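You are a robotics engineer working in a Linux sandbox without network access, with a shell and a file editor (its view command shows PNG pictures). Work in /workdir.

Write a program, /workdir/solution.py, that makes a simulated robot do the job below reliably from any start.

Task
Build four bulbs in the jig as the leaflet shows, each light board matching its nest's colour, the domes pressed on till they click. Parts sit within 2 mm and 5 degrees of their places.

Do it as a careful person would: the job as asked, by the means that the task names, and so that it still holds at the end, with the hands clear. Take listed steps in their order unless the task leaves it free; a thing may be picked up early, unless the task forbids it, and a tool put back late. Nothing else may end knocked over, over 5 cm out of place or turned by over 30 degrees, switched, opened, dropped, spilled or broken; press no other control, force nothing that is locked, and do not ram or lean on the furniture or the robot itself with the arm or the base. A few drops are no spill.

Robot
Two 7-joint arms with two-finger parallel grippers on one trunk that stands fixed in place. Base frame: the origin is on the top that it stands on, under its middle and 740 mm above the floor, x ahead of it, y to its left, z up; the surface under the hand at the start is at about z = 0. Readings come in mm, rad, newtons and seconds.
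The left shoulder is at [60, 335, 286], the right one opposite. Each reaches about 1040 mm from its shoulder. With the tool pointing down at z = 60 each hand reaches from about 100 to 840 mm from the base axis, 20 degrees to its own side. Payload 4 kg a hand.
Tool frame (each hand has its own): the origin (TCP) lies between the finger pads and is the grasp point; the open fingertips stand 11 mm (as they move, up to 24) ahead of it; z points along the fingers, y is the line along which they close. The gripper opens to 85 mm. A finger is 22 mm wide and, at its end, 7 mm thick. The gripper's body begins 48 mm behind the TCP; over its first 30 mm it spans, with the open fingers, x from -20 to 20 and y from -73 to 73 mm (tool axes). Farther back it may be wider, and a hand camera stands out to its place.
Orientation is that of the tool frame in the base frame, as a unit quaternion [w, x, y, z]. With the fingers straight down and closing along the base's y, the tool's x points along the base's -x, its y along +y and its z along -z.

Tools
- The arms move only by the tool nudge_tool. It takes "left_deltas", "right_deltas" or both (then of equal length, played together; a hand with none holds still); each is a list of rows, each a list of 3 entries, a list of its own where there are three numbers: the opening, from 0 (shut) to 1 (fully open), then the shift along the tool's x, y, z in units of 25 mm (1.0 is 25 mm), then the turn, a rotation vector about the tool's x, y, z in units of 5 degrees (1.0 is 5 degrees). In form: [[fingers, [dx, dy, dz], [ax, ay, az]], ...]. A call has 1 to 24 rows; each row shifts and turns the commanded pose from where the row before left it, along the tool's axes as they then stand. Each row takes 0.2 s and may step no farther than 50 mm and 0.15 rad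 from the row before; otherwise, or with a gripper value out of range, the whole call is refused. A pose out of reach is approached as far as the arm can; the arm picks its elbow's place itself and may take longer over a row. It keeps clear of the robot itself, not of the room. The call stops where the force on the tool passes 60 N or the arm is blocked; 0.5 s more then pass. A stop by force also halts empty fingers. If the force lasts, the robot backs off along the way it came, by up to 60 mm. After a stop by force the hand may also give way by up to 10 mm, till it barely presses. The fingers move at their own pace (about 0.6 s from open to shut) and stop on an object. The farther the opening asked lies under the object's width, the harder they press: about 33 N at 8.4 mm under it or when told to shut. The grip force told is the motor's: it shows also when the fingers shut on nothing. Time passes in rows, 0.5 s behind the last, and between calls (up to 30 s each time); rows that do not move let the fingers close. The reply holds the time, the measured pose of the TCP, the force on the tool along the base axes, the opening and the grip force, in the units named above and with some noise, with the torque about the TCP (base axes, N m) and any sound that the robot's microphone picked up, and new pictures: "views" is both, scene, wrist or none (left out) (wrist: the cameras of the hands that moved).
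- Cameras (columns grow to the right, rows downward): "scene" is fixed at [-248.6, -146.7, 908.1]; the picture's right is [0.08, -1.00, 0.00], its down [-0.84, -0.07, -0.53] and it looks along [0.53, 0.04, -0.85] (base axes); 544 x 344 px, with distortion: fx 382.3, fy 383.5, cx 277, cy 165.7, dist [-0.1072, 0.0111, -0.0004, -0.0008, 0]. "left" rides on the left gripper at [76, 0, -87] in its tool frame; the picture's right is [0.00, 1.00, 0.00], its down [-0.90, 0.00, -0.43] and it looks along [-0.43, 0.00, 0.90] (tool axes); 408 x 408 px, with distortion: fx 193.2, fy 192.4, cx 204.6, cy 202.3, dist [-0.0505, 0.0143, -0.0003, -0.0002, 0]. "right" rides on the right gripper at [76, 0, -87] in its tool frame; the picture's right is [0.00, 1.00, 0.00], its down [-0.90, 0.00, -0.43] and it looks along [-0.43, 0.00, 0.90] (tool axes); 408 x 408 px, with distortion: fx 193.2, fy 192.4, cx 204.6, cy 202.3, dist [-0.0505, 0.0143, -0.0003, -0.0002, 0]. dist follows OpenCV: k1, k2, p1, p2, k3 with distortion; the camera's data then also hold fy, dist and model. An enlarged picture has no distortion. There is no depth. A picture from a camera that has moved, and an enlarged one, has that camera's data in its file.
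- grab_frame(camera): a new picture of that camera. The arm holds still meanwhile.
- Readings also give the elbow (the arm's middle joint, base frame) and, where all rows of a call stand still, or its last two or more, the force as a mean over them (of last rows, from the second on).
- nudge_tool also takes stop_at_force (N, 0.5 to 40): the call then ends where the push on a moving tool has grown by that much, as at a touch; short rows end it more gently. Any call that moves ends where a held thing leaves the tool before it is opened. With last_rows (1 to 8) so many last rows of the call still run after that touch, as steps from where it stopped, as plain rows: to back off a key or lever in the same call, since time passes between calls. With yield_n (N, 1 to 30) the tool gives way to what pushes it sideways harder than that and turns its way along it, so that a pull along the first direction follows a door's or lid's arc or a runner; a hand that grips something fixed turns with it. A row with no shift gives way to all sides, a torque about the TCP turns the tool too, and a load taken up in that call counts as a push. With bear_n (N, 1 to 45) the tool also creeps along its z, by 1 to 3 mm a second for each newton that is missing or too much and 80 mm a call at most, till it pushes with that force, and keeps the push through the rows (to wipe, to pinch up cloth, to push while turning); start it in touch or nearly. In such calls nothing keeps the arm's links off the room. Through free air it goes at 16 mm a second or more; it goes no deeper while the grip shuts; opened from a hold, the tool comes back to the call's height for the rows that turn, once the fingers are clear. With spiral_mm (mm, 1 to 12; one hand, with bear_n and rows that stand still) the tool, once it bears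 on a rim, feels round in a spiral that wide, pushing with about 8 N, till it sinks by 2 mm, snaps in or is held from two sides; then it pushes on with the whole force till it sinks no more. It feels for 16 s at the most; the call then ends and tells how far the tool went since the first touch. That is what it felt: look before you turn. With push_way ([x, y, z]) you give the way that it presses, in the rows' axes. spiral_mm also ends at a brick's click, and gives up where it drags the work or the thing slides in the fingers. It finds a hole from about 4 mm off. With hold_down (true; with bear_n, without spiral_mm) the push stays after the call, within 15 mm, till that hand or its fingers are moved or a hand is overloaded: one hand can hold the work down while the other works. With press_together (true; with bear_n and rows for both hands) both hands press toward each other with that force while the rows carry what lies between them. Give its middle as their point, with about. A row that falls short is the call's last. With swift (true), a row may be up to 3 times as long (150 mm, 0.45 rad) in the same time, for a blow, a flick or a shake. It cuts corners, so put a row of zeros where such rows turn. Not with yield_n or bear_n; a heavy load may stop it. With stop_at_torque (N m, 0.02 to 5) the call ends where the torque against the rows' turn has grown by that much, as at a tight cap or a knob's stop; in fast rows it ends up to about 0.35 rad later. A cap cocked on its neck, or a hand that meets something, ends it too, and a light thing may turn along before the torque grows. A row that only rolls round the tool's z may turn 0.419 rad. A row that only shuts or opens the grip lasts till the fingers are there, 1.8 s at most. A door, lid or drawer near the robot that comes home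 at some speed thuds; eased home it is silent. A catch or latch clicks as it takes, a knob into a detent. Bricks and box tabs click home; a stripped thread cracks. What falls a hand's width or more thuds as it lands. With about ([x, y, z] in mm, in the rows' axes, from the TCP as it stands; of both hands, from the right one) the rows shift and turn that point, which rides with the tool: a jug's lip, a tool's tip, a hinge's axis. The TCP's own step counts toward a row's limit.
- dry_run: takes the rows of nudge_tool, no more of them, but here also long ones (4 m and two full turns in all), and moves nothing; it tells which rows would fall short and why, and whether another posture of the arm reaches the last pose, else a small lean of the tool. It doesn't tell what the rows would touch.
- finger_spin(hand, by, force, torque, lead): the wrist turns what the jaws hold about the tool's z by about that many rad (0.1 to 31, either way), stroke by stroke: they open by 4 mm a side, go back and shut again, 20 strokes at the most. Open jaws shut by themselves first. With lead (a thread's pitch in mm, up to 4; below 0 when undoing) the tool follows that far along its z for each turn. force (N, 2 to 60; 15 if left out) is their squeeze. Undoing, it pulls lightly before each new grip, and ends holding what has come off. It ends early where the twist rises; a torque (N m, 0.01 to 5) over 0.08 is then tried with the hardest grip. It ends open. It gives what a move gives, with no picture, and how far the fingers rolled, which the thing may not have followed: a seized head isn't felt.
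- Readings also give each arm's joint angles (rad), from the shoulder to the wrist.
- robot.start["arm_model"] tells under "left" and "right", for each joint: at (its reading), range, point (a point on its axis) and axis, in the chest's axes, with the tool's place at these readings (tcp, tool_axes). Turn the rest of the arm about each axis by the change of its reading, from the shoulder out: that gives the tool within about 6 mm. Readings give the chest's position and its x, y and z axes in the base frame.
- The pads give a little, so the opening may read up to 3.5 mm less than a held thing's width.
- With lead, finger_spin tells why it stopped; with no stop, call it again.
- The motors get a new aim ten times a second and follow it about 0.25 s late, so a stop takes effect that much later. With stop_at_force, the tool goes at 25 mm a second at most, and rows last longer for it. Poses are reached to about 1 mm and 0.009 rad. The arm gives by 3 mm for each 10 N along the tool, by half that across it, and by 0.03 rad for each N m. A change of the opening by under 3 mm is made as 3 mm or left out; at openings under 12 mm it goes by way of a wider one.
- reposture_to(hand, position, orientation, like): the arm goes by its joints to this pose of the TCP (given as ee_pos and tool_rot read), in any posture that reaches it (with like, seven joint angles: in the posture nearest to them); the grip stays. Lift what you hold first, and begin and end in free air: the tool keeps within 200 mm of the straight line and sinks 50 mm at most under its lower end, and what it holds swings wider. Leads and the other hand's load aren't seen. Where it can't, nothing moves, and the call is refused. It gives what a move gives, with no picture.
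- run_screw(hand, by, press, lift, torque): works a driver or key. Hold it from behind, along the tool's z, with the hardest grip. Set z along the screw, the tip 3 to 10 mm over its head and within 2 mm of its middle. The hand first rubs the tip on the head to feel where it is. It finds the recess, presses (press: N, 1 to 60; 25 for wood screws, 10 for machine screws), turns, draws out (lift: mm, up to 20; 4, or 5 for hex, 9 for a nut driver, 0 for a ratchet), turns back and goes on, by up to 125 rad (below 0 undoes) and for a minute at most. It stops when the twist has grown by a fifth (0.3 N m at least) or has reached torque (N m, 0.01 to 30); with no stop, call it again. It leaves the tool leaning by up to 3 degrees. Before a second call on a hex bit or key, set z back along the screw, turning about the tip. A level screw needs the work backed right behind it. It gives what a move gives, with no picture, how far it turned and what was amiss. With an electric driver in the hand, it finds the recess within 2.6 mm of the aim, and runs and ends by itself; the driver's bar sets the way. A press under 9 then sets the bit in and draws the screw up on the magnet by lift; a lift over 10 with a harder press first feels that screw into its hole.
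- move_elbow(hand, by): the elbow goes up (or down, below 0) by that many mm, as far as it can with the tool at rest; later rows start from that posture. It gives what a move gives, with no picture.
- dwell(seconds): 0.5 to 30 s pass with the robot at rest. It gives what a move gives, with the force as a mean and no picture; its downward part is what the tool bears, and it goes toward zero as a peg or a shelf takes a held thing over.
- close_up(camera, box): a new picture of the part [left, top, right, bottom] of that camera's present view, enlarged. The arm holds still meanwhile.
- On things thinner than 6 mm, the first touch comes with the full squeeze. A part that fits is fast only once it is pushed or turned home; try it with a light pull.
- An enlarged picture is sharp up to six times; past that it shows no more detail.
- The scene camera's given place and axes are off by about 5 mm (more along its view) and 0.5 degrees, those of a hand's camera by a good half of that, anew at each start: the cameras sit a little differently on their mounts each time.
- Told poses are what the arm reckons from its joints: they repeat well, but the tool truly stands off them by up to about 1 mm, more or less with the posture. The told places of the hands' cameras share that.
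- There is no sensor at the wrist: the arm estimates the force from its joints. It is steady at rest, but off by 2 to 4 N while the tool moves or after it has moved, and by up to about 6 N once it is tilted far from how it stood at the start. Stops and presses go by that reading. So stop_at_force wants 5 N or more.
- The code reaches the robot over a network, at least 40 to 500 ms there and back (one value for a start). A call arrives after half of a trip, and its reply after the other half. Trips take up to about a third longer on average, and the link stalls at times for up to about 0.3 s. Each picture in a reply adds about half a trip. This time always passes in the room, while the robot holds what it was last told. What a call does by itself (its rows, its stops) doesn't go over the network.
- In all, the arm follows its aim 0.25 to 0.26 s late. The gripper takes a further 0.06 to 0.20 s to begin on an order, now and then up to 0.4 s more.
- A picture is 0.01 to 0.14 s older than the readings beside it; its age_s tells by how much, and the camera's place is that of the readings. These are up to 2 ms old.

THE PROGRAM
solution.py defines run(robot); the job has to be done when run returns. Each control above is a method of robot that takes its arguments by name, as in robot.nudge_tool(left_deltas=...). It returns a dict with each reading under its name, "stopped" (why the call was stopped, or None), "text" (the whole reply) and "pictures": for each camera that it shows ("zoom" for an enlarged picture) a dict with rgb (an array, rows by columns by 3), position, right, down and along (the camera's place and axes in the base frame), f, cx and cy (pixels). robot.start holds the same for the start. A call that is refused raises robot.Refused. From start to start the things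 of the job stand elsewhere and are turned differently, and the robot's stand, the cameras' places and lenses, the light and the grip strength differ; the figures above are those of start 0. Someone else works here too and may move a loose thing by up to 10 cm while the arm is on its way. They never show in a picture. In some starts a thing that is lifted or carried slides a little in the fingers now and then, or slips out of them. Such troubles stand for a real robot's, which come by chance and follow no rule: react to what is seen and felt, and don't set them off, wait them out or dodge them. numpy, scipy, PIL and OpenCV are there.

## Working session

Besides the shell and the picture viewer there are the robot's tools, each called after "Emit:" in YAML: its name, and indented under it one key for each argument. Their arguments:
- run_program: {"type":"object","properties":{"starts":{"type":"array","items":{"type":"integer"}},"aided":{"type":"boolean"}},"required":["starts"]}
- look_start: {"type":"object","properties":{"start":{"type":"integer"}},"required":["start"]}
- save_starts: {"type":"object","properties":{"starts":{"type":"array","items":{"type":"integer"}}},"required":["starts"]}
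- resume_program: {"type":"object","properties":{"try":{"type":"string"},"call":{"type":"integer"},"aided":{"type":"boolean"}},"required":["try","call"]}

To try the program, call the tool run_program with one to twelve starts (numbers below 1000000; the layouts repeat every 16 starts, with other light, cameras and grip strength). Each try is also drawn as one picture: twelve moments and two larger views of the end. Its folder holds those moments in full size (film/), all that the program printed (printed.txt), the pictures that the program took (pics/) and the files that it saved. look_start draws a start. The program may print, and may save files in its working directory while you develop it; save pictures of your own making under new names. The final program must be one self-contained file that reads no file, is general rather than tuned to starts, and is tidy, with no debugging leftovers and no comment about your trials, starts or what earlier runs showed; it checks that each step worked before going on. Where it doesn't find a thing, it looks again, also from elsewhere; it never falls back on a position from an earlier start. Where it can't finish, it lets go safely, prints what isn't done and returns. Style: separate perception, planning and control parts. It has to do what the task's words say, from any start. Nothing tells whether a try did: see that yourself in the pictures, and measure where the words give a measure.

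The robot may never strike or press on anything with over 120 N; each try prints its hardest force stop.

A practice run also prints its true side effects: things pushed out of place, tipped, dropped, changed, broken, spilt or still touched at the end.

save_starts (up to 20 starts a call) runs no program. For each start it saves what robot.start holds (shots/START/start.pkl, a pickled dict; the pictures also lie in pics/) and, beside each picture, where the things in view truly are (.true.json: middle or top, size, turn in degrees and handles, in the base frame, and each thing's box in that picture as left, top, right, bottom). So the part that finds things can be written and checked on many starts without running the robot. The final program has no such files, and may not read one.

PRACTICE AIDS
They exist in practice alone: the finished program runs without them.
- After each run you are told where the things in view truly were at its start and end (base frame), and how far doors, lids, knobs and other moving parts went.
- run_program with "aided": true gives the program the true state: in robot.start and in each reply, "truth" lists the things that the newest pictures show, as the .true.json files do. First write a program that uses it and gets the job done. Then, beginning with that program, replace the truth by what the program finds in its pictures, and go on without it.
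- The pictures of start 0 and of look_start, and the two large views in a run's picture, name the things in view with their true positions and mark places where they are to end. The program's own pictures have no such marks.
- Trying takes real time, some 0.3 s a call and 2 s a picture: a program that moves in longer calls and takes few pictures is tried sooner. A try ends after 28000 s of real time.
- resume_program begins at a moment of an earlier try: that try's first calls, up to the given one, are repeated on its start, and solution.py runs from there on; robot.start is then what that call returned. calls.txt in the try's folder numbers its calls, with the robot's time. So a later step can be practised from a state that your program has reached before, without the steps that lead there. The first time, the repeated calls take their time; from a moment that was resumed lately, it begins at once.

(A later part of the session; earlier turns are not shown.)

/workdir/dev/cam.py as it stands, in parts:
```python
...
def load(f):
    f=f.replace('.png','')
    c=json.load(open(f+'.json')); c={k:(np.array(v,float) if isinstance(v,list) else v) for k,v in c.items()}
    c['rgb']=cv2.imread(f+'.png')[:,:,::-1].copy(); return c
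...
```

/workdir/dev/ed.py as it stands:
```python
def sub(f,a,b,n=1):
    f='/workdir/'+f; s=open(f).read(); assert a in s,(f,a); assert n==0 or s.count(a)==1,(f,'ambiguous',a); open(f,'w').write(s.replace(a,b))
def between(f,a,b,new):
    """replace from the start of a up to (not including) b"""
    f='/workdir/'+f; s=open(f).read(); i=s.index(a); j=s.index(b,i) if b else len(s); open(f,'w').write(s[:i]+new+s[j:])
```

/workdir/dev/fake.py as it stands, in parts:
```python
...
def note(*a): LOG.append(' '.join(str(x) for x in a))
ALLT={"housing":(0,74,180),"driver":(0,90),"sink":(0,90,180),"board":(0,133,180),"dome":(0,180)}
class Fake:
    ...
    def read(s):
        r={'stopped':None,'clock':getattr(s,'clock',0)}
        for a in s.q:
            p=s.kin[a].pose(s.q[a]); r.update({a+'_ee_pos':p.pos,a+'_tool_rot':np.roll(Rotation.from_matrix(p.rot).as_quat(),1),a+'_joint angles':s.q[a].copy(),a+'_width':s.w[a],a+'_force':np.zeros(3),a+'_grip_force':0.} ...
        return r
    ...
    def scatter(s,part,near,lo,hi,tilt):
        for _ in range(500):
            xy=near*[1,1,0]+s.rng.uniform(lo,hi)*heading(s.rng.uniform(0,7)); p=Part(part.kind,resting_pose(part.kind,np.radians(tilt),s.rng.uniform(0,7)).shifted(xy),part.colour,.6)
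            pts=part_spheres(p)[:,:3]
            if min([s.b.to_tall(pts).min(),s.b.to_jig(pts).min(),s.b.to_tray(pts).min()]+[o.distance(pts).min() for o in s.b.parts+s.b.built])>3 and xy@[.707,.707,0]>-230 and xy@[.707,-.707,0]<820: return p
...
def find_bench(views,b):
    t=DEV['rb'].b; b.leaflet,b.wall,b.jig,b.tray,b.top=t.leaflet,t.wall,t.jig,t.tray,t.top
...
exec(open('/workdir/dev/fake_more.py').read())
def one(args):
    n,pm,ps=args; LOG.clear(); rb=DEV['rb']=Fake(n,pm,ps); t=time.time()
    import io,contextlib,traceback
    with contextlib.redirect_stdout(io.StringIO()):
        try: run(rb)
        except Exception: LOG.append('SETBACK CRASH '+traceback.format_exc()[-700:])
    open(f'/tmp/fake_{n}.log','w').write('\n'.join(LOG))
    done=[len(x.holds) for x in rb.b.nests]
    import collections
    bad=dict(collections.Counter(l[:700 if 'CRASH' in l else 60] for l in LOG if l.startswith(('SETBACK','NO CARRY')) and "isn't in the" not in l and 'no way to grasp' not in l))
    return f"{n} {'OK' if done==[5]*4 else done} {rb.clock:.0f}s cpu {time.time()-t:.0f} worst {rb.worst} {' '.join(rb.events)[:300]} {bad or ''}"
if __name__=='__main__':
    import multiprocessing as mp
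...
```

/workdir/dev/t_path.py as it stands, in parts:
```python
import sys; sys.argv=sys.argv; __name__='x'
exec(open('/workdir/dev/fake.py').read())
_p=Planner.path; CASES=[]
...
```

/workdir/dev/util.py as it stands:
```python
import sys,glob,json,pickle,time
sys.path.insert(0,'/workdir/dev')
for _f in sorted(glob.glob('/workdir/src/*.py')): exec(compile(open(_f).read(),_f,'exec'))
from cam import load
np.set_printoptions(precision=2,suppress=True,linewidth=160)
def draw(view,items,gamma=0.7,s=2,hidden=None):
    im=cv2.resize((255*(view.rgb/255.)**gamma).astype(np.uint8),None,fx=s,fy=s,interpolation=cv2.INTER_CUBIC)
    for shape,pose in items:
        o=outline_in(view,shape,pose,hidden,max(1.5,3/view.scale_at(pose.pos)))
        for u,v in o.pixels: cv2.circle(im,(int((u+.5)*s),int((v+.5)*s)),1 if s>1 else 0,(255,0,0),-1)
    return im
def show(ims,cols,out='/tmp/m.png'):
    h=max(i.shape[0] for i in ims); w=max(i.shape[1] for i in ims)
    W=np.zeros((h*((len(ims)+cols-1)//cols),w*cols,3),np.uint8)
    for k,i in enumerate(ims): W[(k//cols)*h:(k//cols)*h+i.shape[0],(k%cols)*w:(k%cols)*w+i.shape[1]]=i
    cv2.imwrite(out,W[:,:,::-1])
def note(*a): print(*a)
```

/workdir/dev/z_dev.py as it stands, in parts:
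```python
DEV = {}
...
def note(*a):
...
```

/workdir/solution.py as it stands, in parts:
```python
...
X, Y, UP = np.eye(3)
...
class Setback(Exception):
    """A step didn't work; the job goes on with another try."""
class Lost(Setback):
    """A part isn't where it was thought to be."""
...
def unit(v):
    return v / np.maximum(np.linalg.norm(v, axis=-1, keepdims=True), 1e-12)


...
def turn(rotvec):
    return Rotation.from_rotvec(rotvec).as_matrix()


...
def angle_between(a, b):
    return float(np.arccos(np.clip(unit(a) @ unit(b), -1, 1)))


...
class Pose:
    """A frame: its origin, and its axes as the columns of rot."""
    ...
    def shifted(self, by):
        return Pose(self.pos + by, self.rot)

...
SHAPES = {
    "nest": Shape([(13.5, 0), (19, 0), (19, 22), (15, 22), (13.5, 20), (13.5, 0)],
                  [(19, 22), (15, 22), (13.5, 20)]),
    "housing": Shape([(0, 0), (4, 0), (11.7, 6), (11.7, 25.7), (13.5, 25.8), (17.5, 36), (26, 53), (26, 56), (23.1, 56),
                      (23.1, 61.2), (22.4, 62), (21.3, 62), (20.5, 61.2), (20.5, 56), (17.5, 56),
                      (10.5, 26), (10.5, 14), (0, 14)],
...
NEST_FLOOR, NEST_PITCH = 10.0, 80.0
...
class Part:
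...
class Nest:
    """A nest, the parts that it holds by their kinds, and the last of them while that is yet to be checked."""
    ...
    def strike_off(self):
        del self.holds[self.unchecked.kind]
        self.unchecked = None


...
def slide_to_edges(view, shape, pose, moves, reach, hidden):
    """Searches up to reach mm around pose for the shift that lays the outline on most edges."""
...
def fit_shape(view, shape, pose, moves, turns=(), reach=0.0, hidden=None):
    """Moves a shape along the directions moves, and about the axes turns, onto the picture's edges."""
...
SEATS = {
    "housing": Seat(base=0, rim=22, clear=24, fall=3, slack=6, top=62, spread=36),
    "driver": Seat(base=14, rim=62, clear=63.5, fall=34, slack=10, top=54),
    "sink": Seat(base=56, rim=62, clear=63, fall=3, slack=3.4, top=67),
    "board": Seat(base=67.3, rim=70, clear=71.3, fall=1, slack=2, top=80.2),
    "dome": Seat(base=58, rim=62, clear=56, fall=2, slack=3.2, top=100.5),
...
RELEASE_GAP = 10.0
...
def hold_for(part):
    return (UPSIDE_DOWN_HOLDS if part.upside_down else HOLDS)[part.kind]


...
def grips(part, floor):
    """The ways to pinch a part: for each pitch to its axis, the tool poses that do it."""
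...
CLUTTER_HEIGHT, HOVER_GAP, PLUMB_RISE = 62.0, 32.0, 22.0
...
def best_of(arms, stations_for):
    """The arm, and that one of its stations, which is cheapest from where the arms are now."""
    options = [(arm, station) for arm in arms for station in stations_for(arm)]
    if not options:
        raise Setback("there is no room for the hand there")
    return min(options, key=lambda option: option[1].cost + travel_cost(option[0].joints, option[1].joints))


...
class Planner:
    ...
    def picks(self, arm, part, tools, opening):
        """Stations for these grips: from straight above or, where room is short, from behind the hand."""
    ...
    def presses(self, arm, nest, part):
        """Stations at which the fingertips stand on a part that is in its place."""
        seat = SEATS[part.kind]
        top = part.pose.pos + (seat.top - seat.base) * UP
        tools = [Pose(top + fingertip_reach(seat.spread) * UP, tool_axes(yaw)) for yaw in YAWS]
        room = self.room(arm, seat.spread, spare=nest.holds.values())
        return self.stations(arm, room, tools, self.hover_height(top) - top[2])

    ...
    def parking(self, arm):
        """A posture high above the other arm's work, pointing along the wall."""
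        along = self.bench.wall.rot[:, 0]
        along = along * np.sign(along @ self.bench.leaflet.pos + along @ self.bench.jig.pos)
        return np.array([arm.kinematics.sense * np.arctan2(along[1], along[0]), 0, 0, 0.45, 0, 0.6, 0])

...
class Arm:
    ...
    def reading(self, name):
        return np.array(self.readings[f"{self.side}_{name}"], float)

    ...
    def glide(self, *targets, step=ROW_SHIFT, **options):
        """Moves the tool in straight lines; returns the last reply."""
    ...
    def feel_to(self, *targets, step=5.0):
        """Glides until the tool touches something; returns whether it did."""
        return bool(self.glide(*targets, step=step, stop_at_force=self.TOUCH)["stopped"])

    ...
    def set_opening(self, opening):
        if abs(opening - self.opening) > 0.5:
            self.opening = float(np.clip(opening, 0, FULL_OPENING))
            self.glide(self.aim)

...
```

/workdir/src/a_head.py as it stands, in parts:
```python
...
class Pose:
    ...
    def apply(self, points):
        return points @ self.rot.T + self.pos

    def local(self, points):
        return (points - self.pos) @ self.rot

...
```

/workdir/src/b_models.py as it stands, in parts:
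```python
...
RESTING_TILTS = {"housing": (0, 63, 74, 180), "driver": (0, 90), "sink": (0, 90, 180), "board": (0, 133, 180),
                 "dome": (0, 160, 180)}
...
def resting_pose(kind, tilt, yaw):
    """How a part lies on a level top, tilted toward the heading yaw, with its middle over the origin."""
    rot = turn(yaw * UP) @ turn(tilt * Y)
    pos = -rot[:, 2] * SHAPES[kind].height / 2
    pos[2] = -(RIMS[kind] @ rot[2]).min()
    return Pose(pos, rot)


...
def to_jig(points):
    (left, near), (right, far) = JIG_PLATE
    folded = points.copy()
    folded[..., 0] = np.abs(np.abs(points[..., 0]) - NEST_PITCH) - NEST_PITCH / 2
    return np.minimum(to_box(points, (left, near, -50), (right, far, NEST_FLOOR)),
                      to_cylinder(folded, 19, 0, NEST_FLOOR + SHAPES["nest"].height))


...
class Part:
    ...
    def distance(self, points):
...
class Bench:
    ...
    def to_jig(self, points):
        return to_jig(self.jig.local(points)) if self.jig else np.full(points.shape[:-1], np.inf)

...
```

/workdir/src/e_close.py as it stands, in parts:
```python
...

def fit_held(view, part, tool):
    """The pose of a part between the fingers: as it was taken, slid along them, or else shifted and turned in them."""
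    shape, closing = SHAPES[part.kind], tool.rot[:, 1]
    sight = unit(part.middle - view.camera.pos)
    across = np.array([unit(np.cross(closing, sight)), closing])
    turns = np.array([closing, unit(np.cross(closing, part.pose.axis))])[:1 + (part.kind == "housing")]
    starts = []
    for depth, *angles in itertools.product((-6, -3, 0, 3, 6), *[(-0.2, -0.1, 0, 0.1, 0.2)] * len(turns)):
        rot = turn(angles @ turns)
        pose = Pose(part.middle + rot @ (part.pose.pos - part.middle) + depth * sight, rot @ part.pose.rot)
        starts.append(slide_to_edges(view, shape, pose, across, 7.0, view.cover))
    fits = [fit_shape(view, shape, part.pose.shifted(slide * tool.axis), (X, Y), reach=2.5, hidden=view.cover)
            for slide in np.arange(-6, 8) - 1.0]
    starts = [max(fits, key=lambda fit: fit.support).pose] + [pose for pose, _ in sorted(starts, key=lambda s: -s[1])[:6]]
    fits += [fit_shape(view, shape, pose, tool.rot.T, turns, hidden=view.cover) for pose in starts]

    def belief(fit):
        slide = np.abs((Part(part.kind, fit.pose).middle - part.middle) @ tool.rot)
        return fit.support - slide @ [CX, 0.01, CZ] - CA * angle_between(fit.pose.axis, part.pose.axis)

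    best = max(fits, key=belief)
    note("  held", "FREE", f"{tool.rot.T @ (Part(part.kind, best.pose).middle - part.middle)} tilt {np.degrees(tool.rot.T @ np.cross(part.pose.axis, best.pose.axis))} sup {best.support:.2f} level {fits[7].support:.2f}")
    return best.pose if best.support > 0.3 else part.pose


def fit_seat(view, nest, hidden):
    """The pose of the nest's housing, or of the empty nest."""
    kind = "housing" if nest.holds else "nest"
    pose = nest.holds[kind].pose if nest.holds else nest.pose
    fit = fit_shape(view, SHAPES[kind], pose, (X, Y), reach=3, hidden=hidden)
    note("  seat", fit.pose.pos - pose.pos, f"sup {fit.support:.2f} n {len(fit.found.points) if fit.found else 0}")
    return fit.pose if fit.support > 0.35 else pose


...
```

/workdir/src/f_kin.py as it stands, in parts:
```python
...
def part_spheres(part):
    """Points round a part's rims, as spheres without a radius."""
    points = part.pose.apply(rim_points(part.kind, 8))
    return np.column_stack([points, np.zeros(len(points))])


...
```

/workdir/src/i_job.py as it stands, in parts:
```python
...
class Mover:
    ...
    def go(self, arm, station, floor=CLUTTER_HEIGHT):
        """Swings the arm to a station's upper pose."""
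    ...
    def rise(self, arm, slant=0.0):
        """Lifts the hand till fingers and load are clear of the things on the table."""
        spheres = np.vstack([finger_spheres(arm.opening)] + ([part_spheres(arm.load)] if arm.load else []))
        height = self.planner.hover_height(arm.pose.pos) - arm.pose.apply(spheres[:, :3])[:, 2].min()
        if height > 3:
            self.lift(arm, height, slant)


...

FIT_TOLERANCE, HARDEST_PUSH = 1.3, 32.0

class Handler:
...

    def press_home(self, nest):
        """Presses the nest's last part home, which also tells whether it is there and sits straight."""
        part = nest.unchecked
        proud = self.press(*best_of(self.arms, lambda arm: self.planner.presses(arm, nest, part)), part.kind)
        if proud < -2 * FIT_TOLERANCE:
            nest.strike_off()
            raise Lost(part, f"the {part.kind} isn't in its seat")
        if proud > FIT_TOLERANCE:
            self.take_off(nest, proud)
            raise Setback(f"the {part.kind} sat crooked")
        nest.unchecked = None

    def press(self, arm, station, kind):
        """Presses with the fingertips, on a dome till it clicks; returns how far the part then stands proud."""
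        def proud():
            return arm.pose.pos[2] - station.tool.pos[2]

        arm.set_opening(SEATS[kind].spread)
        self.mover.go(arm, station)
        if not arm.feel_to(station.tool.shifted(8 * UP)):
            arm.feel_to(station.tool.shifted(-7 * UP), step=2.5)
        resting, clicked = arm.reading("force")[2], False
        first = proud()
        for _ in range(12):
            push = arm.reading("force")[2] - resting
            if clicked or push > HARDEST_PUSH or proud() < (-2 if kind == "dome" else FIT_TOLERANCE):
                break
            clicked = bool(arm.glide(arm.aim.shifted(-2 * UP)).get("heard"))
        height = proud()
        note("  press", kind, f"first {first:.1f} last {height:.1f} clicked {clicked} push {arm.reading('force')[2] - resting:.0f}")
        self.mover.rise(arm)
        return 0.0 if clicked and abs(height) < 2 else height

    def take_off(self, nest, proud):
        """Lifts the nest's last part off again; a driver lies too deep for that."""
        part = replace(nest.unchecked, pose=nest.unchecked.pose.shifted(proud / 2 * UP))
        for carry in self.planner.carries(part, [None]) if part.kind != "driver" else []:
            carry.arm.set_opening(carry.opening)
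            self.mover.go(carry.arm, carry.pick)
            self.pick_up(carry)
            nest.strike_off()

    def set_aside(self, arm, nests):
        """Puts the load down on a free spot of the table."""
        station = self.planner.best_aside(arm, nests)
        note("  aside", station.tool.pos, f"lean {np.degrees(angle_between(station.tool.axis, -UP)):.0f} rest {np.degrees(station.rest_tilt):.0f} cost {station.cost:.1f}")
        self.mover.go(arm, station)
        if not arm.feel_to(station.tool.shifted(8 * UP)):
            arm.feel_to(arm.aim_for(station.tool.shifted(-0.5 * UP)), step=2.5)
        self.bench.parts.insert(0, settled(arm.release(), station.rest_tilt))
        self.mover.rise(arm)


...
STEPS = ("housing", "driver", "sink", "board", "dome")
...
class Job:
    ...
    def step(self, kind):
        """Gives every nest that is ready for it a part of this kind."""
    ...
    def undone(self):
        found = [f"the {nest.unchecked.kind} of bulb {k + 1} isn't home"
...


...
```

```bash
cd /workdir; export OMP_NUM_THREADS=1; python3 - <<'E'
exec(open('dev/ed.py').read())
between('src/e_close.py','def fit_held','def fit_seat','''def fit_held(view, part, tool):
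    """The pose of a part between the fingers: as it was taken, slid along them, or else shifted and turned in them."""
    shape, closing = SHAPES[part.kind], tool.rot[:, 1]
    sight = unit(part.middle - view.camera.pos)
    across = np.array([unit(np.cross(closing, sight)), closing])
    turns = np.array([closing, unit(np.cross(closing, part.pose.axis))])[:1 + (part.kind == "housing")]
    turned = []
    for depth, *angles in itertools.product((-6, -3, 0, 3, 6), *[(-0.2, -0.1, 0, 0.1, 0.2)] * len(turns)):
        rot = turn(angles @ turns)
        pose = Pose(part.middle + rot @ (part.pose.pos - part.middle) + depth * sight, rot @ part.pose.rot)
        turned.append(slide_to_edges(view, shape, pose, across, 7.0, view.cover))
    turned.sort(key=lambda start: -start[1])
    fits = [fit_shape(view, shape, part.pose.shifted(slide * tool.axis), (X, Y), reach=2.5, hidden=view.cover)
            for slide in range(-8, 8)]
    starts = [max(fits, key=lambda fit: fit.support).pose] + [pose for pose, _ in turned[:6]]
    fits += [fit_shape(view, shape, pose, tool.rot.T, turns, hidden=view.cover) for pose in starts]

    def belief(fit):
        slide = np.abs((Part(part.kind, fit.pose).middle - part.middle) @ tool.rot)
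        return fit.support - slide @ [0.035, 0.01, 0.009] - angle_between(fit.pose.axis, part.pose.axis)

    best = max(fits, key=belief)
    note("  held", "FREE", f"{tool.rot.T @ (Part(part.kind, best.pose).middle - part.middle)} tilt {np.degrees(tool.rot.T @ np.cross(part.pose.axis, best.pose.axis))} sup {best.support:.2f} level {fits[8].support:.2f}")
    return best.pose if best.support > 0.3 else part.pose


''')
between('src/i_job.py','    def press_home','    def set_aside','''    def press_home(self, nest):
        """Presses the nest's last part home, which also tells whether it is there and sits straight."""
        part = nest.unchecked
        proud = self.press(*best_of(self.arms, lambda arm: self.planner.presses(arm, nest, part)), part.kind)
        if proud < -MISSING_DEPTH:
            nest.strike_off()
            raise Lost(part, f"the {part.kind} isn't in its seat")
        if proud > FIT_TOLERANCE:
            self.centre(part)
            raise Setback(f"the {part.kind} sat crooked")
        nest.unchecked = None

    def press(self, arm, station, kind):
        """Presses with the fingertips, on a dome till it clicks; returns how far the part then stands proud."""
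        def proud():
            return arm.pose.pos[2] - station.tool.pos[2]

        arm.set_opening(SEATS[kind].spread)
        self.mover.go(arm, station)
        if not arm.feel_to(station.tool.shifted(8 * UP)):
            arm.feel_to(station.tool.shifted(-7 * UP), step=2.5)
        resting, clicked = arm.reading("force")[2], False
        first = proud()
        for _ in range(12):
            push = arm.reading("force")[2] - resting
            if clicked or push > HARDEST_PUSH or proud() < (-MISSING_DEPTH if kind == "dome" else FIT_TOLERANCE):
                break
            clicked = bool(arm.glide(arm.aim.shifted(-2 * UP)).get("heard"))
        height = proud()
        note("  press", kind, f"first {first:.1f} last {height:.1f} clicked {clicked} push {arm.reading('force')[2] - resting:.0f}")
        self.mover.rise(arm)
        return 0.0 if clicked and abs(height) < 3 else height

    def centre(self, part):
        """Pinches a part in its seat from two sides in turn, so that a crooked one slips into place."""
        width, closing = hold_for(part).width, UP
        for _ in range(2):
            tools = [tool for tool in grips(part, NEST_FLOOR)[0] if abs(tool.rot[:, 1] @ closing) < 0.55]
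            arm, station = best_of(self.arms, lambda arm: self.planner.picks(arm, part, tools, width + 16))
            arm.set_opening(width + 16)
            self.mover.go(arm, station)
            if not arm.feel_to(station.tool.shifted(PLUMB_RISE * UP), station.tool.shifted(UP)):
                arm.set_opening(width - 4)
                arm.set_opening(width + RELEASE_GAP)
            self.mover.rise(arm)
            closing = station.tool.rot[:, 1]

''')
sub('src/i_job.py','FIT_TOLERANCE, HARDEST_PUSH = 1.3, 32.0','FIT_TOLERANCE, MISSING_DEPTH, HARDEST_PUSH = 1.3, 4.5, 32.0')
E
cat > dev/resume.py <<'E'
"""usage: resume.py RUN PIC 'python lines run before the steps' -> solution.py that goes on from the state recorded at that picture"""
import sys,pickle,base64,subprocess
run,n=sys.argv[1],int(sys.argv[2]); R=[]
with open(f'/workdir/runs/{run.split("_")[0]}_start{run.split("_")[1]}/views.pkl','rb') as f:
    while True:
        try: R.append(pickle.load(f))
        except EOFError: break
r=dict([x for x in R if x['n']==n][0],truth=None)
r['arms']={s:[(x['correction'],x['tint']) for x in R if x['side']==s and x['correction'] and x['tint'] is not None][-1:] for s in('left','right')}
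if not r['arms']['left']: r['arms']['left']=[([x['correction'] for x in R if x['side']=='left'][-1],r['tint'])]
body='\n'.join('    '+l for l in sys.argv[3].split('\n'))
open('/tmp/z_resume.py','w').write(f'''

def run(robot):
    import base64
    r = _pickle.loads(base64.b64decode({base64.b64encode(pickle.dumps(r))!r}))
    robot.start["pictures"] = {{s: robot.grab_frame(camera=s)["pictures"][s] for s in ("left", "right")}}
    job = DEV["job"] = Job(robot)
    b = job.bench
    P_ = lambda p: p and Pose(*p)
    Pt = lambda p: p and Part(p[0], P_(p[1]), p[2], p[3])
    for k, p in r["fixed"].items():
        setattr(b, k, P_(p))
    b.top, b.parts, b.tumbled = r["top"], [Pt(p) for p in r["parts"]], set(r["tumbled"])
    b.nests = [Nest(P_(p), c, {{h[0]: Pt(h) for h in hs}}) for p, c, hs in r["nests"]]
    right, left = job.arms
    for arm in job.arms:
        c, arm.tint = r["arms"][arm.side][0]
        arm.correction, arm.rest, arm.opening = P_(c), job.planner.parking(arm), arm.width
{body}
    note("end", [len(nest.holds) for nest in job.bench.nests])
    print(open("log.txt").read()[-2500:] if DEV.get("log", 1) else "", job.undone())
''')
print(subprocess.run(['/workdir/dev/build.sh','dev/z_dev.py','/tmp/z_resume.py'],capture_output=True,text=True))
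E
python3 dev/resume.py 021_117 64 'n = b.nests[1]
n.put(Part("dome", n.holds["housing"].pose.shifted(58 * UP)))
job.handler.centre(n.unchecked)
job.step("dome")'
```

```text
CompletedProcess(args=['/workdir/dev/build.sh', 'dev/z_dev.py', '/tmp/z_resume.py'], returncode=0, stdout='2267 solution.py\n', stderr='')
```

Emit:
resume_program:
  try: "runs/021_start117"
  call: 395

```text
start 117: the program ran to its end; ended at 869 s after 56 calls; force stops 0; side effects: none; picture: runs/025_start117/film.png
truly, at the start (base frame, mm): bulb housing middle [147.0, 89.0, 37.0], turned -43.0 degrees; lamp driver middle [208.0, -125.0, 20.0], turned -53.0 degrees; heat sink middle [317.0, -236.0, 7.0], turned -174.0 degrees; orange light board middle [535.0, -314.0, 7.0], turned -42.0 degrees; bulb housing middle [387.0, -36.0, 31.0], turned -83.0 degrees; lamp driver middle [388.0, -221.0, 20.0], turned -74.0 degrees; heat sink middle [157.0, -64.0, 7.0], turned -6.0 degrees; orange light board middle [581.0, -234.0, 7.0], turned -139.0 degrees; bulb housing middle [278.0, 154.0, 31.0], turned -55.0 degrees; lamp driver middle [116.0, 175.0, 20.0], turned 30.0 degrees; heat sink middle [208.0, -224.0, 7.0], turned -11.0 degrees; blue light board middle [726.0, -217.0, 7.0], turned 148.0 degrees; bulb housing middle [317.0, 51.0, 31.0], turned 135.0 degrees; lamp driver middle [54.0, 54.0, 20.0], turned -146.0 degrees; heat sink middle [493.0, -430.0, 7.0], turned 109.0 degrees; blue light board middle [217.0, -343.0, 7.0], turned 109.0 degrees
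truly, at the end (base frame, mm): bulb housing middle [324.0, -58.0, 41.0], turned -57.0 degrees; bulb housing middle [437.0, -171.0, 41.0], turned -97.0 degrees; bulb housing middle [380.0, -114.0, 41.0], turned 121.0 degrees; bulb dome middle [437.0, -171.0, 88.0], turned 98.0 degrees; bulb dome middle [493.0, -227.0, 88.0], turned 80.0 degrees; bulb dome middle [380.0, -114.0, 88.0], turned 41.0 degrees; bulb dome middle [324.0, -58.0, 88.0], turned -11.0 degrees; housing carrier middle [203.0, 91.0, 12.0], turned -43.0 degrees; leaflet middle [546.0, 40.0, 133.0], turned -47.0 degrees
868 end [5, 5, 5, 5] [real 89 cpu 3 MB 140]
819   press dome first 1.7 last 0.9 clicked True push 18
820 dome [ 777.  -334.6   22.3] tilt 0 right 0 cost 1.2 lean 12 slant 0
828   pic 1
828   seen [-0.3  0.5  0. ] score 0.75
835   grasped width 52.7 force 19 lag [0.3 0.4 0.7]
847   pic 2
847   held FREE [ 0.2  0.5 -0.9] tilt [0. 0. 0.] sup 0.86 level 0.80
847   seat [0.3 0.6 0. ] sup 0.61 n 57
851   down end [-0.1  0.9  0.3] F [ 0.  -0.2  0.2]
867   press dome first 1.5 last -0.0 clicked True push 21
868 end [5, 5, 5, 5]
 []
```

```bash
cd /workdir; sed -n '/^HAND_SPHERES\|^def finger_spheres\|^def part_spheres/,$p' src/f_kin.py | head -120; cat src/d_parts.py
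```

```text
def finger_spheres(opening):
    """Points and spheres (x, y, z, radius) that outline the fingers, in the tool frame."""
    half, tip = opening / 2, fingertip_reach(opening)
    finger = [(x, half + y, tip - back, 0) for x in (-11, 0, 11)
              for y, back in ((0, 0), (7, 0), (0, 12), (8, 12), (0, 24), (10, 24))]
    knuckle = np.array([half + 18, tip - 50])
    hinge = np.array([55, -66 - opening / 5])
    for x in (-6, 6):
        finger += [(x, half + 9, tip - 35, 9), (x, *knuckle, 13), (x, *(knuckle + hinge) / 2, 14), (x, *hinge, 16)]
    finger = np.array(finger, float)
    return np.vstack([finger, finger * [1, -1, 1, 1]])


HAND_SPHERES = np.array(
    [(0, y, -69, 22) for y in (-22, 0, 22)] + [(0, 0, -112, 41), (0, 0, -148, 42)]
    + [(0, 0, z, 47) for z in (-185, -225, -265)] + [(81, 0, -94, 23), (52, 0, -110, 12), (-46, 0, -97, 25)]
    + [(58, y, -150, 21) for y in (-28, 0, 28)], float)


def part_spheres(part):
    """Points round a part's rims, as spheres without a radius."""
    points = part.pose.apply(rim_points(part.kind, 8))
    return np.column_stack([points, np.zeros(len(points))])


def place_spheres(spheres, pos, rot):
    centres = np.einsum("nij,sj->nsi", rot, spheres[:, :3]) + pos[:, None]
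    return np.concatenate([centres, np.broadcast_to(spheres[:, 3:], centres.shape[:2] + (1,))], 2)


def gap_between(spheres, others):
    """For each posture, the least gap between two sets of spheres."""
    apart = np.linalg.norm(spheres[..., None, :3] - others[..., None, :, :3], axis=-1)
    return (apart - spheres[..., None, 3] - others[..., None, :, 3]).min((-1, -2))


class Room:
    """The room round one arm, as a share of the margins wanted: 0 is a touch, 1 is enough."""
    HAND_MARGIN, LINK_MARGIN = 20.0, 50.0

    def __init__(self, bench, kinematics, other_arm, opening, spare=(), floor=None, load=None):
        """Without a floor the fingers may come close to things, as they have to in a grasp."""
        self.bench, self.kinematics, self.other_arm, self.floor = bench, kinematics, other_arm, floor
        self.things = [part for part in bench.parts + bench.built if part not in spare]
        self.fingers = finger_spheres(opening)
        if load:
            self.fingers = np.vstack([self.fingers, part_spheres(load)])

    def gap(self, spheres, floor):
        points = spheres[..., :3]
        gaps = np.minimum(self.bench.to_tall(points), points[..., 2] - floor)
        low = points[..., 2] - spheres[..., 3] < 140
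        if low.any():
            near = points[low]
            things = [part.distance(near) for part in self.things
                      if to_box(part.middle, near.min(0), near.max(0)) < 110]
            gaps[low] = np.minimum.reduce([gaps[low], self.bench.to_jig(near), self.bench.to_tray(near)] + things)
        return (gaps - spheres[..., 3]).min(-1)

    def for_hand(self, pos, rot):
        fingers, hand = place_spheres(self.fingers, pos, rot), place_spheres(HAND_SPHERES, pos, rot)
        if self.floor is None:
            return np.minimum(self.gap(fingers, -np.inf) / 8, self.gap(hand, 0.0) / self.HAND_MARGIN)
        return np.minimum(self.gap(fingers, self.floor), self.gap(hand, self.floor)) / self.HAND_MARGIN

    def for_links(self, joints):
        links = self.kinematics.links(joints)
        hand = place_spheres(HAND_SPHERES, *self.kinematics.forward(joints)[:2])
        return np.minimum.reduce([
            self.gap(links[:, 3:], self.floor or 0.0), gap_between(hand, links[:, :6]) + 25,
            gap_between(np.hstack([links[:, 3:], hand]), self.other_arm) - 15]) / self.LINK_MARGIN

    def for_arm(self, joints):
        return np.minimum(self.for_links(joints), self.for_hand(*self.kinematics.forward(joints)[:2]))


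# ======================================================================================
# Perception: loose parts
# ======================================================================================

PAINTS = {"housing": ("light", 0.65), "dome": ("plain", 0.7), "sink": ("grey", 0.95), "driver": ("warm", 0.3),
          "bowl": ("grey", 0.95), "orange": ("orange", 0.7), "blue": ("blue", 0.4)}
CIRCLE, LIGHTS_RADIUS = np.array([heading(a) for a in np.linspace(0, 2 * np.pi, 31, endpoint=False)]), 12.7
LIKELY, SURE, SEARCH_SCALE = 0.27, 0.55, 1.3


def silhouette(view, part):
    return cv2.convexHull(view.project(part.pose.apply(RIMS[part.kind])).astype(np.float32))[:, 0]


def probes(view, part):
    """Pixels inside a part's silhouette, pixels round it, and the share of it that is in the picture."""
    hull = silhouette(view, part)
    lengths = np.concatenate([[0], np.cumsum(np.linalg.norm(hull - np.roll(hull, -1, 0), axis=1))])
    ring = np.stack([np.interp(np.linspace(0, lengths[-1], 32, endpoint=False), lengths[:-1], column,
                               period=lengths[-1]) for column in hull.T], 1)
    shown, centre = view.inside(ring), ring.mean(0)
    spokes = ring[shown] - centre
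    inner = np.vstack([centre + share * spokes for share in (0.4, 0.65, 0.85)])
    return inner, centre + spokes + unit(spokes) * (4 + 2.5 * view.scale_at(part.middle)), shown.mean()


def circle_on(view, part, radius, height):
    """The pixels of a circle round a part's axis."""
    return view.project(part.pose.apply(radius * CIRCLE + height * UP))


def hollowness(view, part, radius, height):
    """How much darker a part is in the middle than on this circle."""
    rim, middle = (np.median(view.lookup(view.brightness, circle_on(view, part, r, height))) for r in (radius, 11))
    return rim - middle


def face_match(view, part):
    """How well the side that a part turns to the camera looks as it should: hollow or full, with lights or plain."""
    facing = part.pose.axis @ unit(view.camera.pos - part.middle)
    if part.kind == "board" and abs(facing) > 0.3:
        tensor = view.lookup(view.tensor, circle_on(view, part, LIGHTS_RADIUS, 0.7))
        dotted = np.clip((view.strength(np.sqrt(tensor[:, 0] + tensor[:, 2])).mean() - 0.35) / 0.2, 0, 1)
        return max(0.3, dotted if facing > 0 else 1 - dotted)
    if part.kind == "housing" and part.upright:
        return np.clip(0.3 + 3 * hollowness(view, part, 21.5, 57), 0.2, 1)
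    if part.kind == "dome" and part.upright:
        return np.clip(1.2 - 3 * hollowness(view, part, 21.5, 24.5), 0.2, 1)
    if part.kind == "dome":
        return np.clip(0.3 + 3 * hollowness(view, part, 25, 0), 0.2, 1)
    return 1.0


def likeness(view, part):
    """How much the view shows this part where it is said to be: by edges, colour and surroundings."""
    inner, outer, shown = probes(view, part)
    outline = outline_in(view, SHAPES[part.kind], part.pose, view.cover, max(2.0, 2 / view.scale_at(part.middle)))
    if shown < 0.6 or len(outline.points) < 8:
        return 0.0
    mask, enough = PAINTS["bowl" if part.kind == "dome" and part.upside_down else part.colour or part.kind]
    paint = min(1.0, view.lookup(view.masks[mask], inner).mean() / enough)
    solid = 1 - view.lookup(view.masks["table" if part.kind == "housing" else "bare"], inner).mean()
    apart = min(1.0, view.lookup(view.masks["ground"], outer).mean() / 0.85)
    edges = edge_scores(view, outline, np.zeros((1, 2)))[0]
    return float(edges * paint * face_match(view, part) * solid * apart * shown * (1 if part.upright else 0.85))


def shows_gone(view, part):
    """Whether the view shows the bare table or tray where the part should be."""
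    if view.camera.local(part.middle)[2] < 50:
        return False
    inner, _, shown = probes(view, part)
    return shown > 0.5 and view.lookup(view.masks["bare"] * view.masks["open"], inner).mean() > 0.65


def mark_backdrop(view, bench):
    """Adds masks of where the view shows the known things, and of what a part may be seen against."""
    size = view.rgb.shape[1::-1]
    across, down = ((np.arange(n // 4) + 0.5) * 4 - 0.5 for n in size)
    pixels = grid(across, down)
    levels = [z for z in (5, 20, 40, 60, 85, 110, 140, 170, 205, 240, 290, 350) if z < view.camera.pos[2] - 20]
    points = np.stack([view.on_level(pixels, z) for z in levels])
    tall = (bench.to_tall(points) < 3).any(0) | (np.linalg.norm(points[0] - view.camera.pos, axis=1) > 750)
    if view.cover:
        tall |= view.cover(points[0])
    jig = (bench.to_jig(points[:2]) < 3).any(0)
    for part in bench.built:
        jig |= (part.distance(points[:6]) < 4).any(0)
    tray = (bench.to_tray(points[:2]) < 3).any(0)
    tall, jig, tray = (cv2.resize(m.reshape(len(down), -1).astype(np.float32), size) for m in (tall, jig, tray))
    masks = view.masks
    masks["open"] = (1 - tall) * (1 - jig)
    lit = binary_fill_holes(view.brightness > 0.2)
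    masks["bare"] = np.maximum(masks["table"], masks["open"] * tray * masks["grey"] * ~lit)
    masks["ground"] = np.maximum.reduce([masks["table"], 0.7 * tall, 0.9 * jig, tray * (1 - masks["light"] / 2)])


def blob_middles(view, mask, least):
    """Pixels in the middle of the mask's patches that are at least so many mm in radius."""
    depth = cv2.distanceTransform(np.pad(mask > 0.5, 1).astype(np.uint8), cv2.DIST_L2, 5)[1:-1, 1:-1]
    peaks = np.argwhere((depth >= cv2.dilate(depth, np.ones((9, 9)))) & (depth > 1.5))
    middles = []
    for pixel in peaks[np.argsort(-depth[tuple(peaks.T)])][:, ::-1]:
        scale = view.scale_at(view.on_level(pixel, 20))
        if depth[tuple(pixel[::-1])] > least * scale and all(np.linalg.norm(pixel - m) > 16 * scale for m in middles):
            middles.append(pixel)
    return middles[:25]


def guesses(view, bench):
    """Pixels that may show a part, each with the kinds and colours that it may be."""
    masks = view.masks
    warm = cv2.dilate(masks["warm"], np.ones((3, 3)))
    blue = cv2.morphologyEx(masks["blue"], cv2.MORPH_CLOSE, np.ones((7, 7)))
    for mask, least, sorts in (
            (masks["grey"] * (1 - masks["bare"]), 7, [("housing", None), ("dome", None), ("sink", None)]),
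            (warm, 2, [("driver", None), ("board", "orange")]), (blue, 2, [("board", "blue")])):
        for pixel in blob_middles(view, mask * masks["open"], least):
            yield pixel, sorts
    for part in bench.parts:
        if view.inside(pixel := view.project(part.bulk)):
            yield pixel, [(part.kind, part.colour)]


def fit_resting(view, part, reach=0.0):
    return fit_shape(view, SHAPES[part.kind], part.pose, (X, Y), [UP] if part.lying else [], reach, view.cover)


def part_at(view, bench, pixel, kind, colour, tilt):
    """The part of this sort, resting at this tilt, that fits best round a pixel."""
    def trial(yaw):
        part = Part(kind, resting_pose(kind, tilt, yaw), colour)
        part.pose.pos[2] += bench.floor_at(view.on_level(pixel, part.bulk[2]))
        pose = part.pose.shifted(view.on_level(pixel, part.bulk[2]) - part.bulk)
        part.pose, _ = slide_to_edges(view, SHAPES[kind], pose, np.array([X, Y]), 16.0, view.cover)
        part.score = likeness(view, part)
        return part

    yaws = np.arange(28) * np.pi / 14 if np.sin(tilt) > 0.1 else [0.0]
    best = sorted(map(trial, yaws), key=lambda part: -part.score)[:3]
    for part in best:
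        if part.score > LIKELY / 2:
            part.pose = fit_resting(view, part).pose
            part.score = likeness(view, part)
    return max(best, key=lambda part: part.score)


def best_part_at(view, bench, pixel, sorts):
    """The part that fits best round a pixel; where an upright one is sure, no other is tried."""
    tries = [(kind, colour, np.radians(tilt)) for kind, colour in sorts if bench.lacks(kind)
             for tilt in (RESTING_TILTS if kind in bench.tumbled else SUPPLIED_TILTS)[kind]]
    found = [part_at(view, bench, pixel, *each) for each in tries if not each[2]]
    if all(part.score < SURE for part in found):
        found += [part_at(view, bench, pixel, *each) for each in tries if each[2]]
    return max(found, key=lambda part: part.score, default=None)


def overlap(view, part, other):
    """The share of the smaller of two parts' silhouettes that the larger one covers."""
    a, b = silhouette(view, part), silhouette(view, other)
    return cv2.intersectConvexConvex(a, b)[0] / min(cv2.contourArea(a), cv2.contourArea(b))


def overview(view, bench):
    """The view at the scale at which parts are looked for, with all its masks."""
    scale = view.scale_at(view.on_level(np.array(view.rgb.shape[1::-1]) / 2, 20))
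    rough = view if scale < 1.2 * SEARCH_SCALE else sort_colours(view.reduced(SEARCH_SCALE / scale), view.tint)
    mark_backdrop(rough, bench)
    return rough


def placed_by(view, part, bench):
    """The part's pose as the view gives it at its full scale, which also tells a sink's two faces apart."""
    if part.kind != "sink" or part.lying or part.kind not in bench.tumbled:
        return fit_resting(view, part, reach=3.0).pose
    upright, over = (fit_resting(view, settled(part, tilt, bench.floor_at(part.middle)), 3.0) for tilt in (0, np.pi))
    return over.pose if over.support > upright.support + 0.05 else upright.pose


def parts_in(view, rough, bench):
    """The loose parts that one view shows: found in its overview, and placed by the view itself."""
    found = [best_part_at(rough, bench, pixel, sorts) for pixel, sorts in guesses(rough, bench)]
    parts = []
    for part in sorted(filter(None, found), key=lambda part: -part.score):
        if part.score > LIKELY and all(overlap(view, part, other) < 0.5 for other in parts + bench.built):
            parts.append(part)
    return [replace(part, pose=placed_by(view, part, bench)) for part in parts]


def clash(part, other):
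    """Whether two sightings can't both be true."""
    return min(part.distance(other.middle), other.distance(part.middle)) < 6


def take_stock(bench, views):
    """Brings the list of loose parts up to date with new views."""
    overviews = [overview(view, bench) for view in views]
    seen = [part for view, rough in zip(views, overviews) for part in parts_in(view, rough, bench)]
    parts = []
    for part in sorted(seen, key=lambda part: -part.score) + bench.parts:
        if not any(clash(part, other) for other in parts) and not any(shows_gone(view, part) for view in overviews):
            parts.append(part)
    bench.parts = sorted(parts, key=lambda part: -part.score)
```

```bash
cd /workdir; export OMP_NUM_THREADS=1; cat dev/fake_more.py; cat > dev/t_flip.py <<'E'
"""usage: t_flip.py 'kind:tilt,...' where N : one tumbled part, the last one of its step; where = open | jig"""
exec(open('/workdir/dev/fake.py').read().split("def one(")[0])
import collections,traceback
def one(a):
    n,kind,tilt,where=a; LOG.clear(); rb=DEV['rb']=Fake(n); rng=rb.rng=np.random.default_rng(n+1000); t=time.time(); b=rb.b
    k=int(rng.integers(4))
    for st in STEPS[:STEPS.index(kind)+1]:
        for j,nest in enumerate(b.nests):
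            p=[p for p in b.parts if p.kind==st and p.colour in(None,nest.colour)][0]; b.parts.remove(p)
            if (st,j)==(kind,k): lost=p
            else: p.pose=nest.pose.shifted(SEATS[st].base*UP); nest.holds[st]=p
    if where=='jig':
        side=rng.choice([-1,1]); yaw=np.arctan2(b.jig.rot[1,0],b.jig.rot[0,0])+rng.choice([0,np.pi])+rng.normal(0,.3); x=rng.uniform(-160,160)
        for y in np.arange(30,120):
            p=Part(kind,resting_pose(kind,np.radians(tilt),yaw).shifted(b.jig.apply(np.array([x,side*y,0]))),lost.colour,.6)
            pts=np.vstack([part_spheres(p)[:,:3],p.middle])
            if b.to_jig(pts).min()>0.3: break
        b.parts=[o for o in b.parts if o.distance(pts).min()>3 or rb.events.append('x')]
        if rb.events: return None
    else: p=rb.scatter(lost,(lost.middle+b.nests[k].pose.pos)/2,0,200,tilt)
    b.parts.append(p); job=Job(rb); DEV['job']=job; J=job.bench
    find_bench(0,J); J.nests=[Nest(x.pose,x.colour,dict(x.holds)) for x in b.nests]; J.parts=[copy.copy(q) for q in b.parts]; J.tumbled={kind}
    for arm in job.arms:
        arm.rest=job.planner.parking(arm); arm.tint=0.; rb.q[arm.side]=arm.rest.copy(); rb.aim[arm.side]=rb.kin[arm.side].pose(arm.rest)
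    for arm in job.arms: arm.readings.update(rb.read()); arm.aim=arm.pose
    try: job.step(kind)
    except Exception: LOG.append('CRASH '+traceback.format_exc()[-600:]); print(LOG[-1])
    open(f'/tmp/fake_{n}.log','w').write('\n'.join(LOG))
    return kind in b.nests[k].holds,rb.clock,time.time()-t,rb.worst[0],' '.join(e.split('>')[-1] for e in rb.events)[:24],b.jig.local(p.middle)[:2].round(),n
if __name__=='__main__':
    import multiprocessing as mp
    for e in sys.argv[1].split(','):
        kind,tilt=e.split(':')
        with mp.Pool(2) as Q: R=[r for r in Q.map(one,[(n,kind,int(tilt),sys.argv[2]) for n in eval(sys.argv[3])],1) if r]
        print(e,f'{sum(r[0] for r in R)}/{len(R)} sim {np.mean([r[1] for r in R]):.0f} cpu {np.mean([r[2] for r in R]):.0f} worst {min(r[3] for r in R)}',dict(collections.Counter(r[4] for r in R if r[0])),'FAIL',[(r[6],*r[5].astype(int).tolist(),r[4]) for r in R if not r[0]],flush=True)
E
python3 - <<'E'
exec(open('/workdir/dev/ed.py').read())
sub('dev/fake.py','''ALLT={"housing":(0,74,180),"driver":(0,90),"sink":(0,90,180),"board":(0,133,180),"dome":(0,180)}''','''ALLT=RESTING_TILTS''')
E
time python3 dev/t_flip.py dome:180,dome:160,sink:180,board:180,driver:90 open "range(6)"
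```

```text
Still running in the background as job /tmp/bash_jobs.1000/b22b6bb9d65f (pid 13488).
```

```bash
cat /tmp/bash_jobs.1000/b22b6bb9d65f/stdout
```

```text
(no output)
```

```bash
kill -- -$(cat /tmp/bash_jobs.1000/b22b6bb9d65f/pid); ls -la /tmp/fake_*.log | head -7; head -c 1500 /tmp/fake_0.log; cat /workdir/dev/fake_more.py
```

```text
-rw-r--r-- 1 agent agent  3866 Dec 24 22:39 /tmp/fake_0.log
-rw-r--r-- 1 agent agent  3866 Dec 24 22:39 /tmp/fake_1.log
-rw-r--r-- 1 agent agent  5301 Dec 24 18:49 /tmp/fake_10.log
-rw-r--r-- 1 agent agent  6475 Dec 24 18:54 /tmp/fake_11.log
-rw-r--r-- 1 agent agent  5296 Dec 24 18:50 /tmp/fake_12.log
-rw-r--r-- 1 agent agent 14723 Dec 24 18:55 /tmp/fake_13.log
-rw-r--r-- 1 agent agent  5526 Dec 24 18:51 /tmp/fake_14.log
dome [ 395.45 -305.68   22.25] tilt 180 right None cost 22.4 lean 0 slant 0
  seen [0. 0. 0.] score 0.60
  grasped width 55.0 force 0 lag [ 0. -0. -0.]
  aside [ 380.   -340.     40.71] lean 0 rest 180 cost 30.0
dome [ 380.   -340.     22.25] tilt 180 right None cost 22.0 lean 0 slant 0
  seen [ 0. -0.  0.] score 1.00
  grasped width 55.0 force 0 lag [-0. -0.  0.]
  aside [ 380.   -340.     40.71] lean 0 rest 180 cost 30.0
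dome [ 380.   -340.     22.25] tilt 180 right None cost 22.0 lean 0 slant 0
  seen [ 0. -0.  0.] score 1.00
  grasped width 55.0 force 0 lag [ 0.  0. -0.]
  aside [ 380.   -340.     40.71] lean 0 rest 180 cost 30.0
dome [ 380.   -340.     22.25] tilt 180 right None cost 22.0 lean 0 slant 0
  seen [ 0. -0. -0.] score 1.00
  grasped width 55.0 force 0 lag [-0.  0. -0.]
  aside [ 380.   -340.     40.71] lean 0 rest 180 cost 30.0
dome [ 380.   -340.     22.25] tilt 180 right None cost 22.0 lean 0 slant 0
  seen [ 0. -0.  0.] score 1.00
  grasped width 55.0 force 0 lag [ 0. -0. -0.]
  aside [ 380.   -340.     40.71] lean 0 rest 180 cost 30.0
dome [ 380.   -340.     22.25] tilt 180 right None cost 22.0 lean 0 slant 0
  seen [ 0. -0. -0.] score 1.00
  grasped width 55.0 force 0 lag [ 0. -0. -0.]
  aside [ 380.   -340.     40.71] lean 0 rest 180 cost 30.0
dome [ 380.   -340.     22.25] tilt 180 right None cost 22.0 lean 0 slant 0
  seen [ 0. -0.  0.] score 1.00
  grasped width 55.0 force 0 lag [-0.  0. -0.]
  aside [ 380.   -340.     40.71] lean 0 rest 180 cost 30.
```

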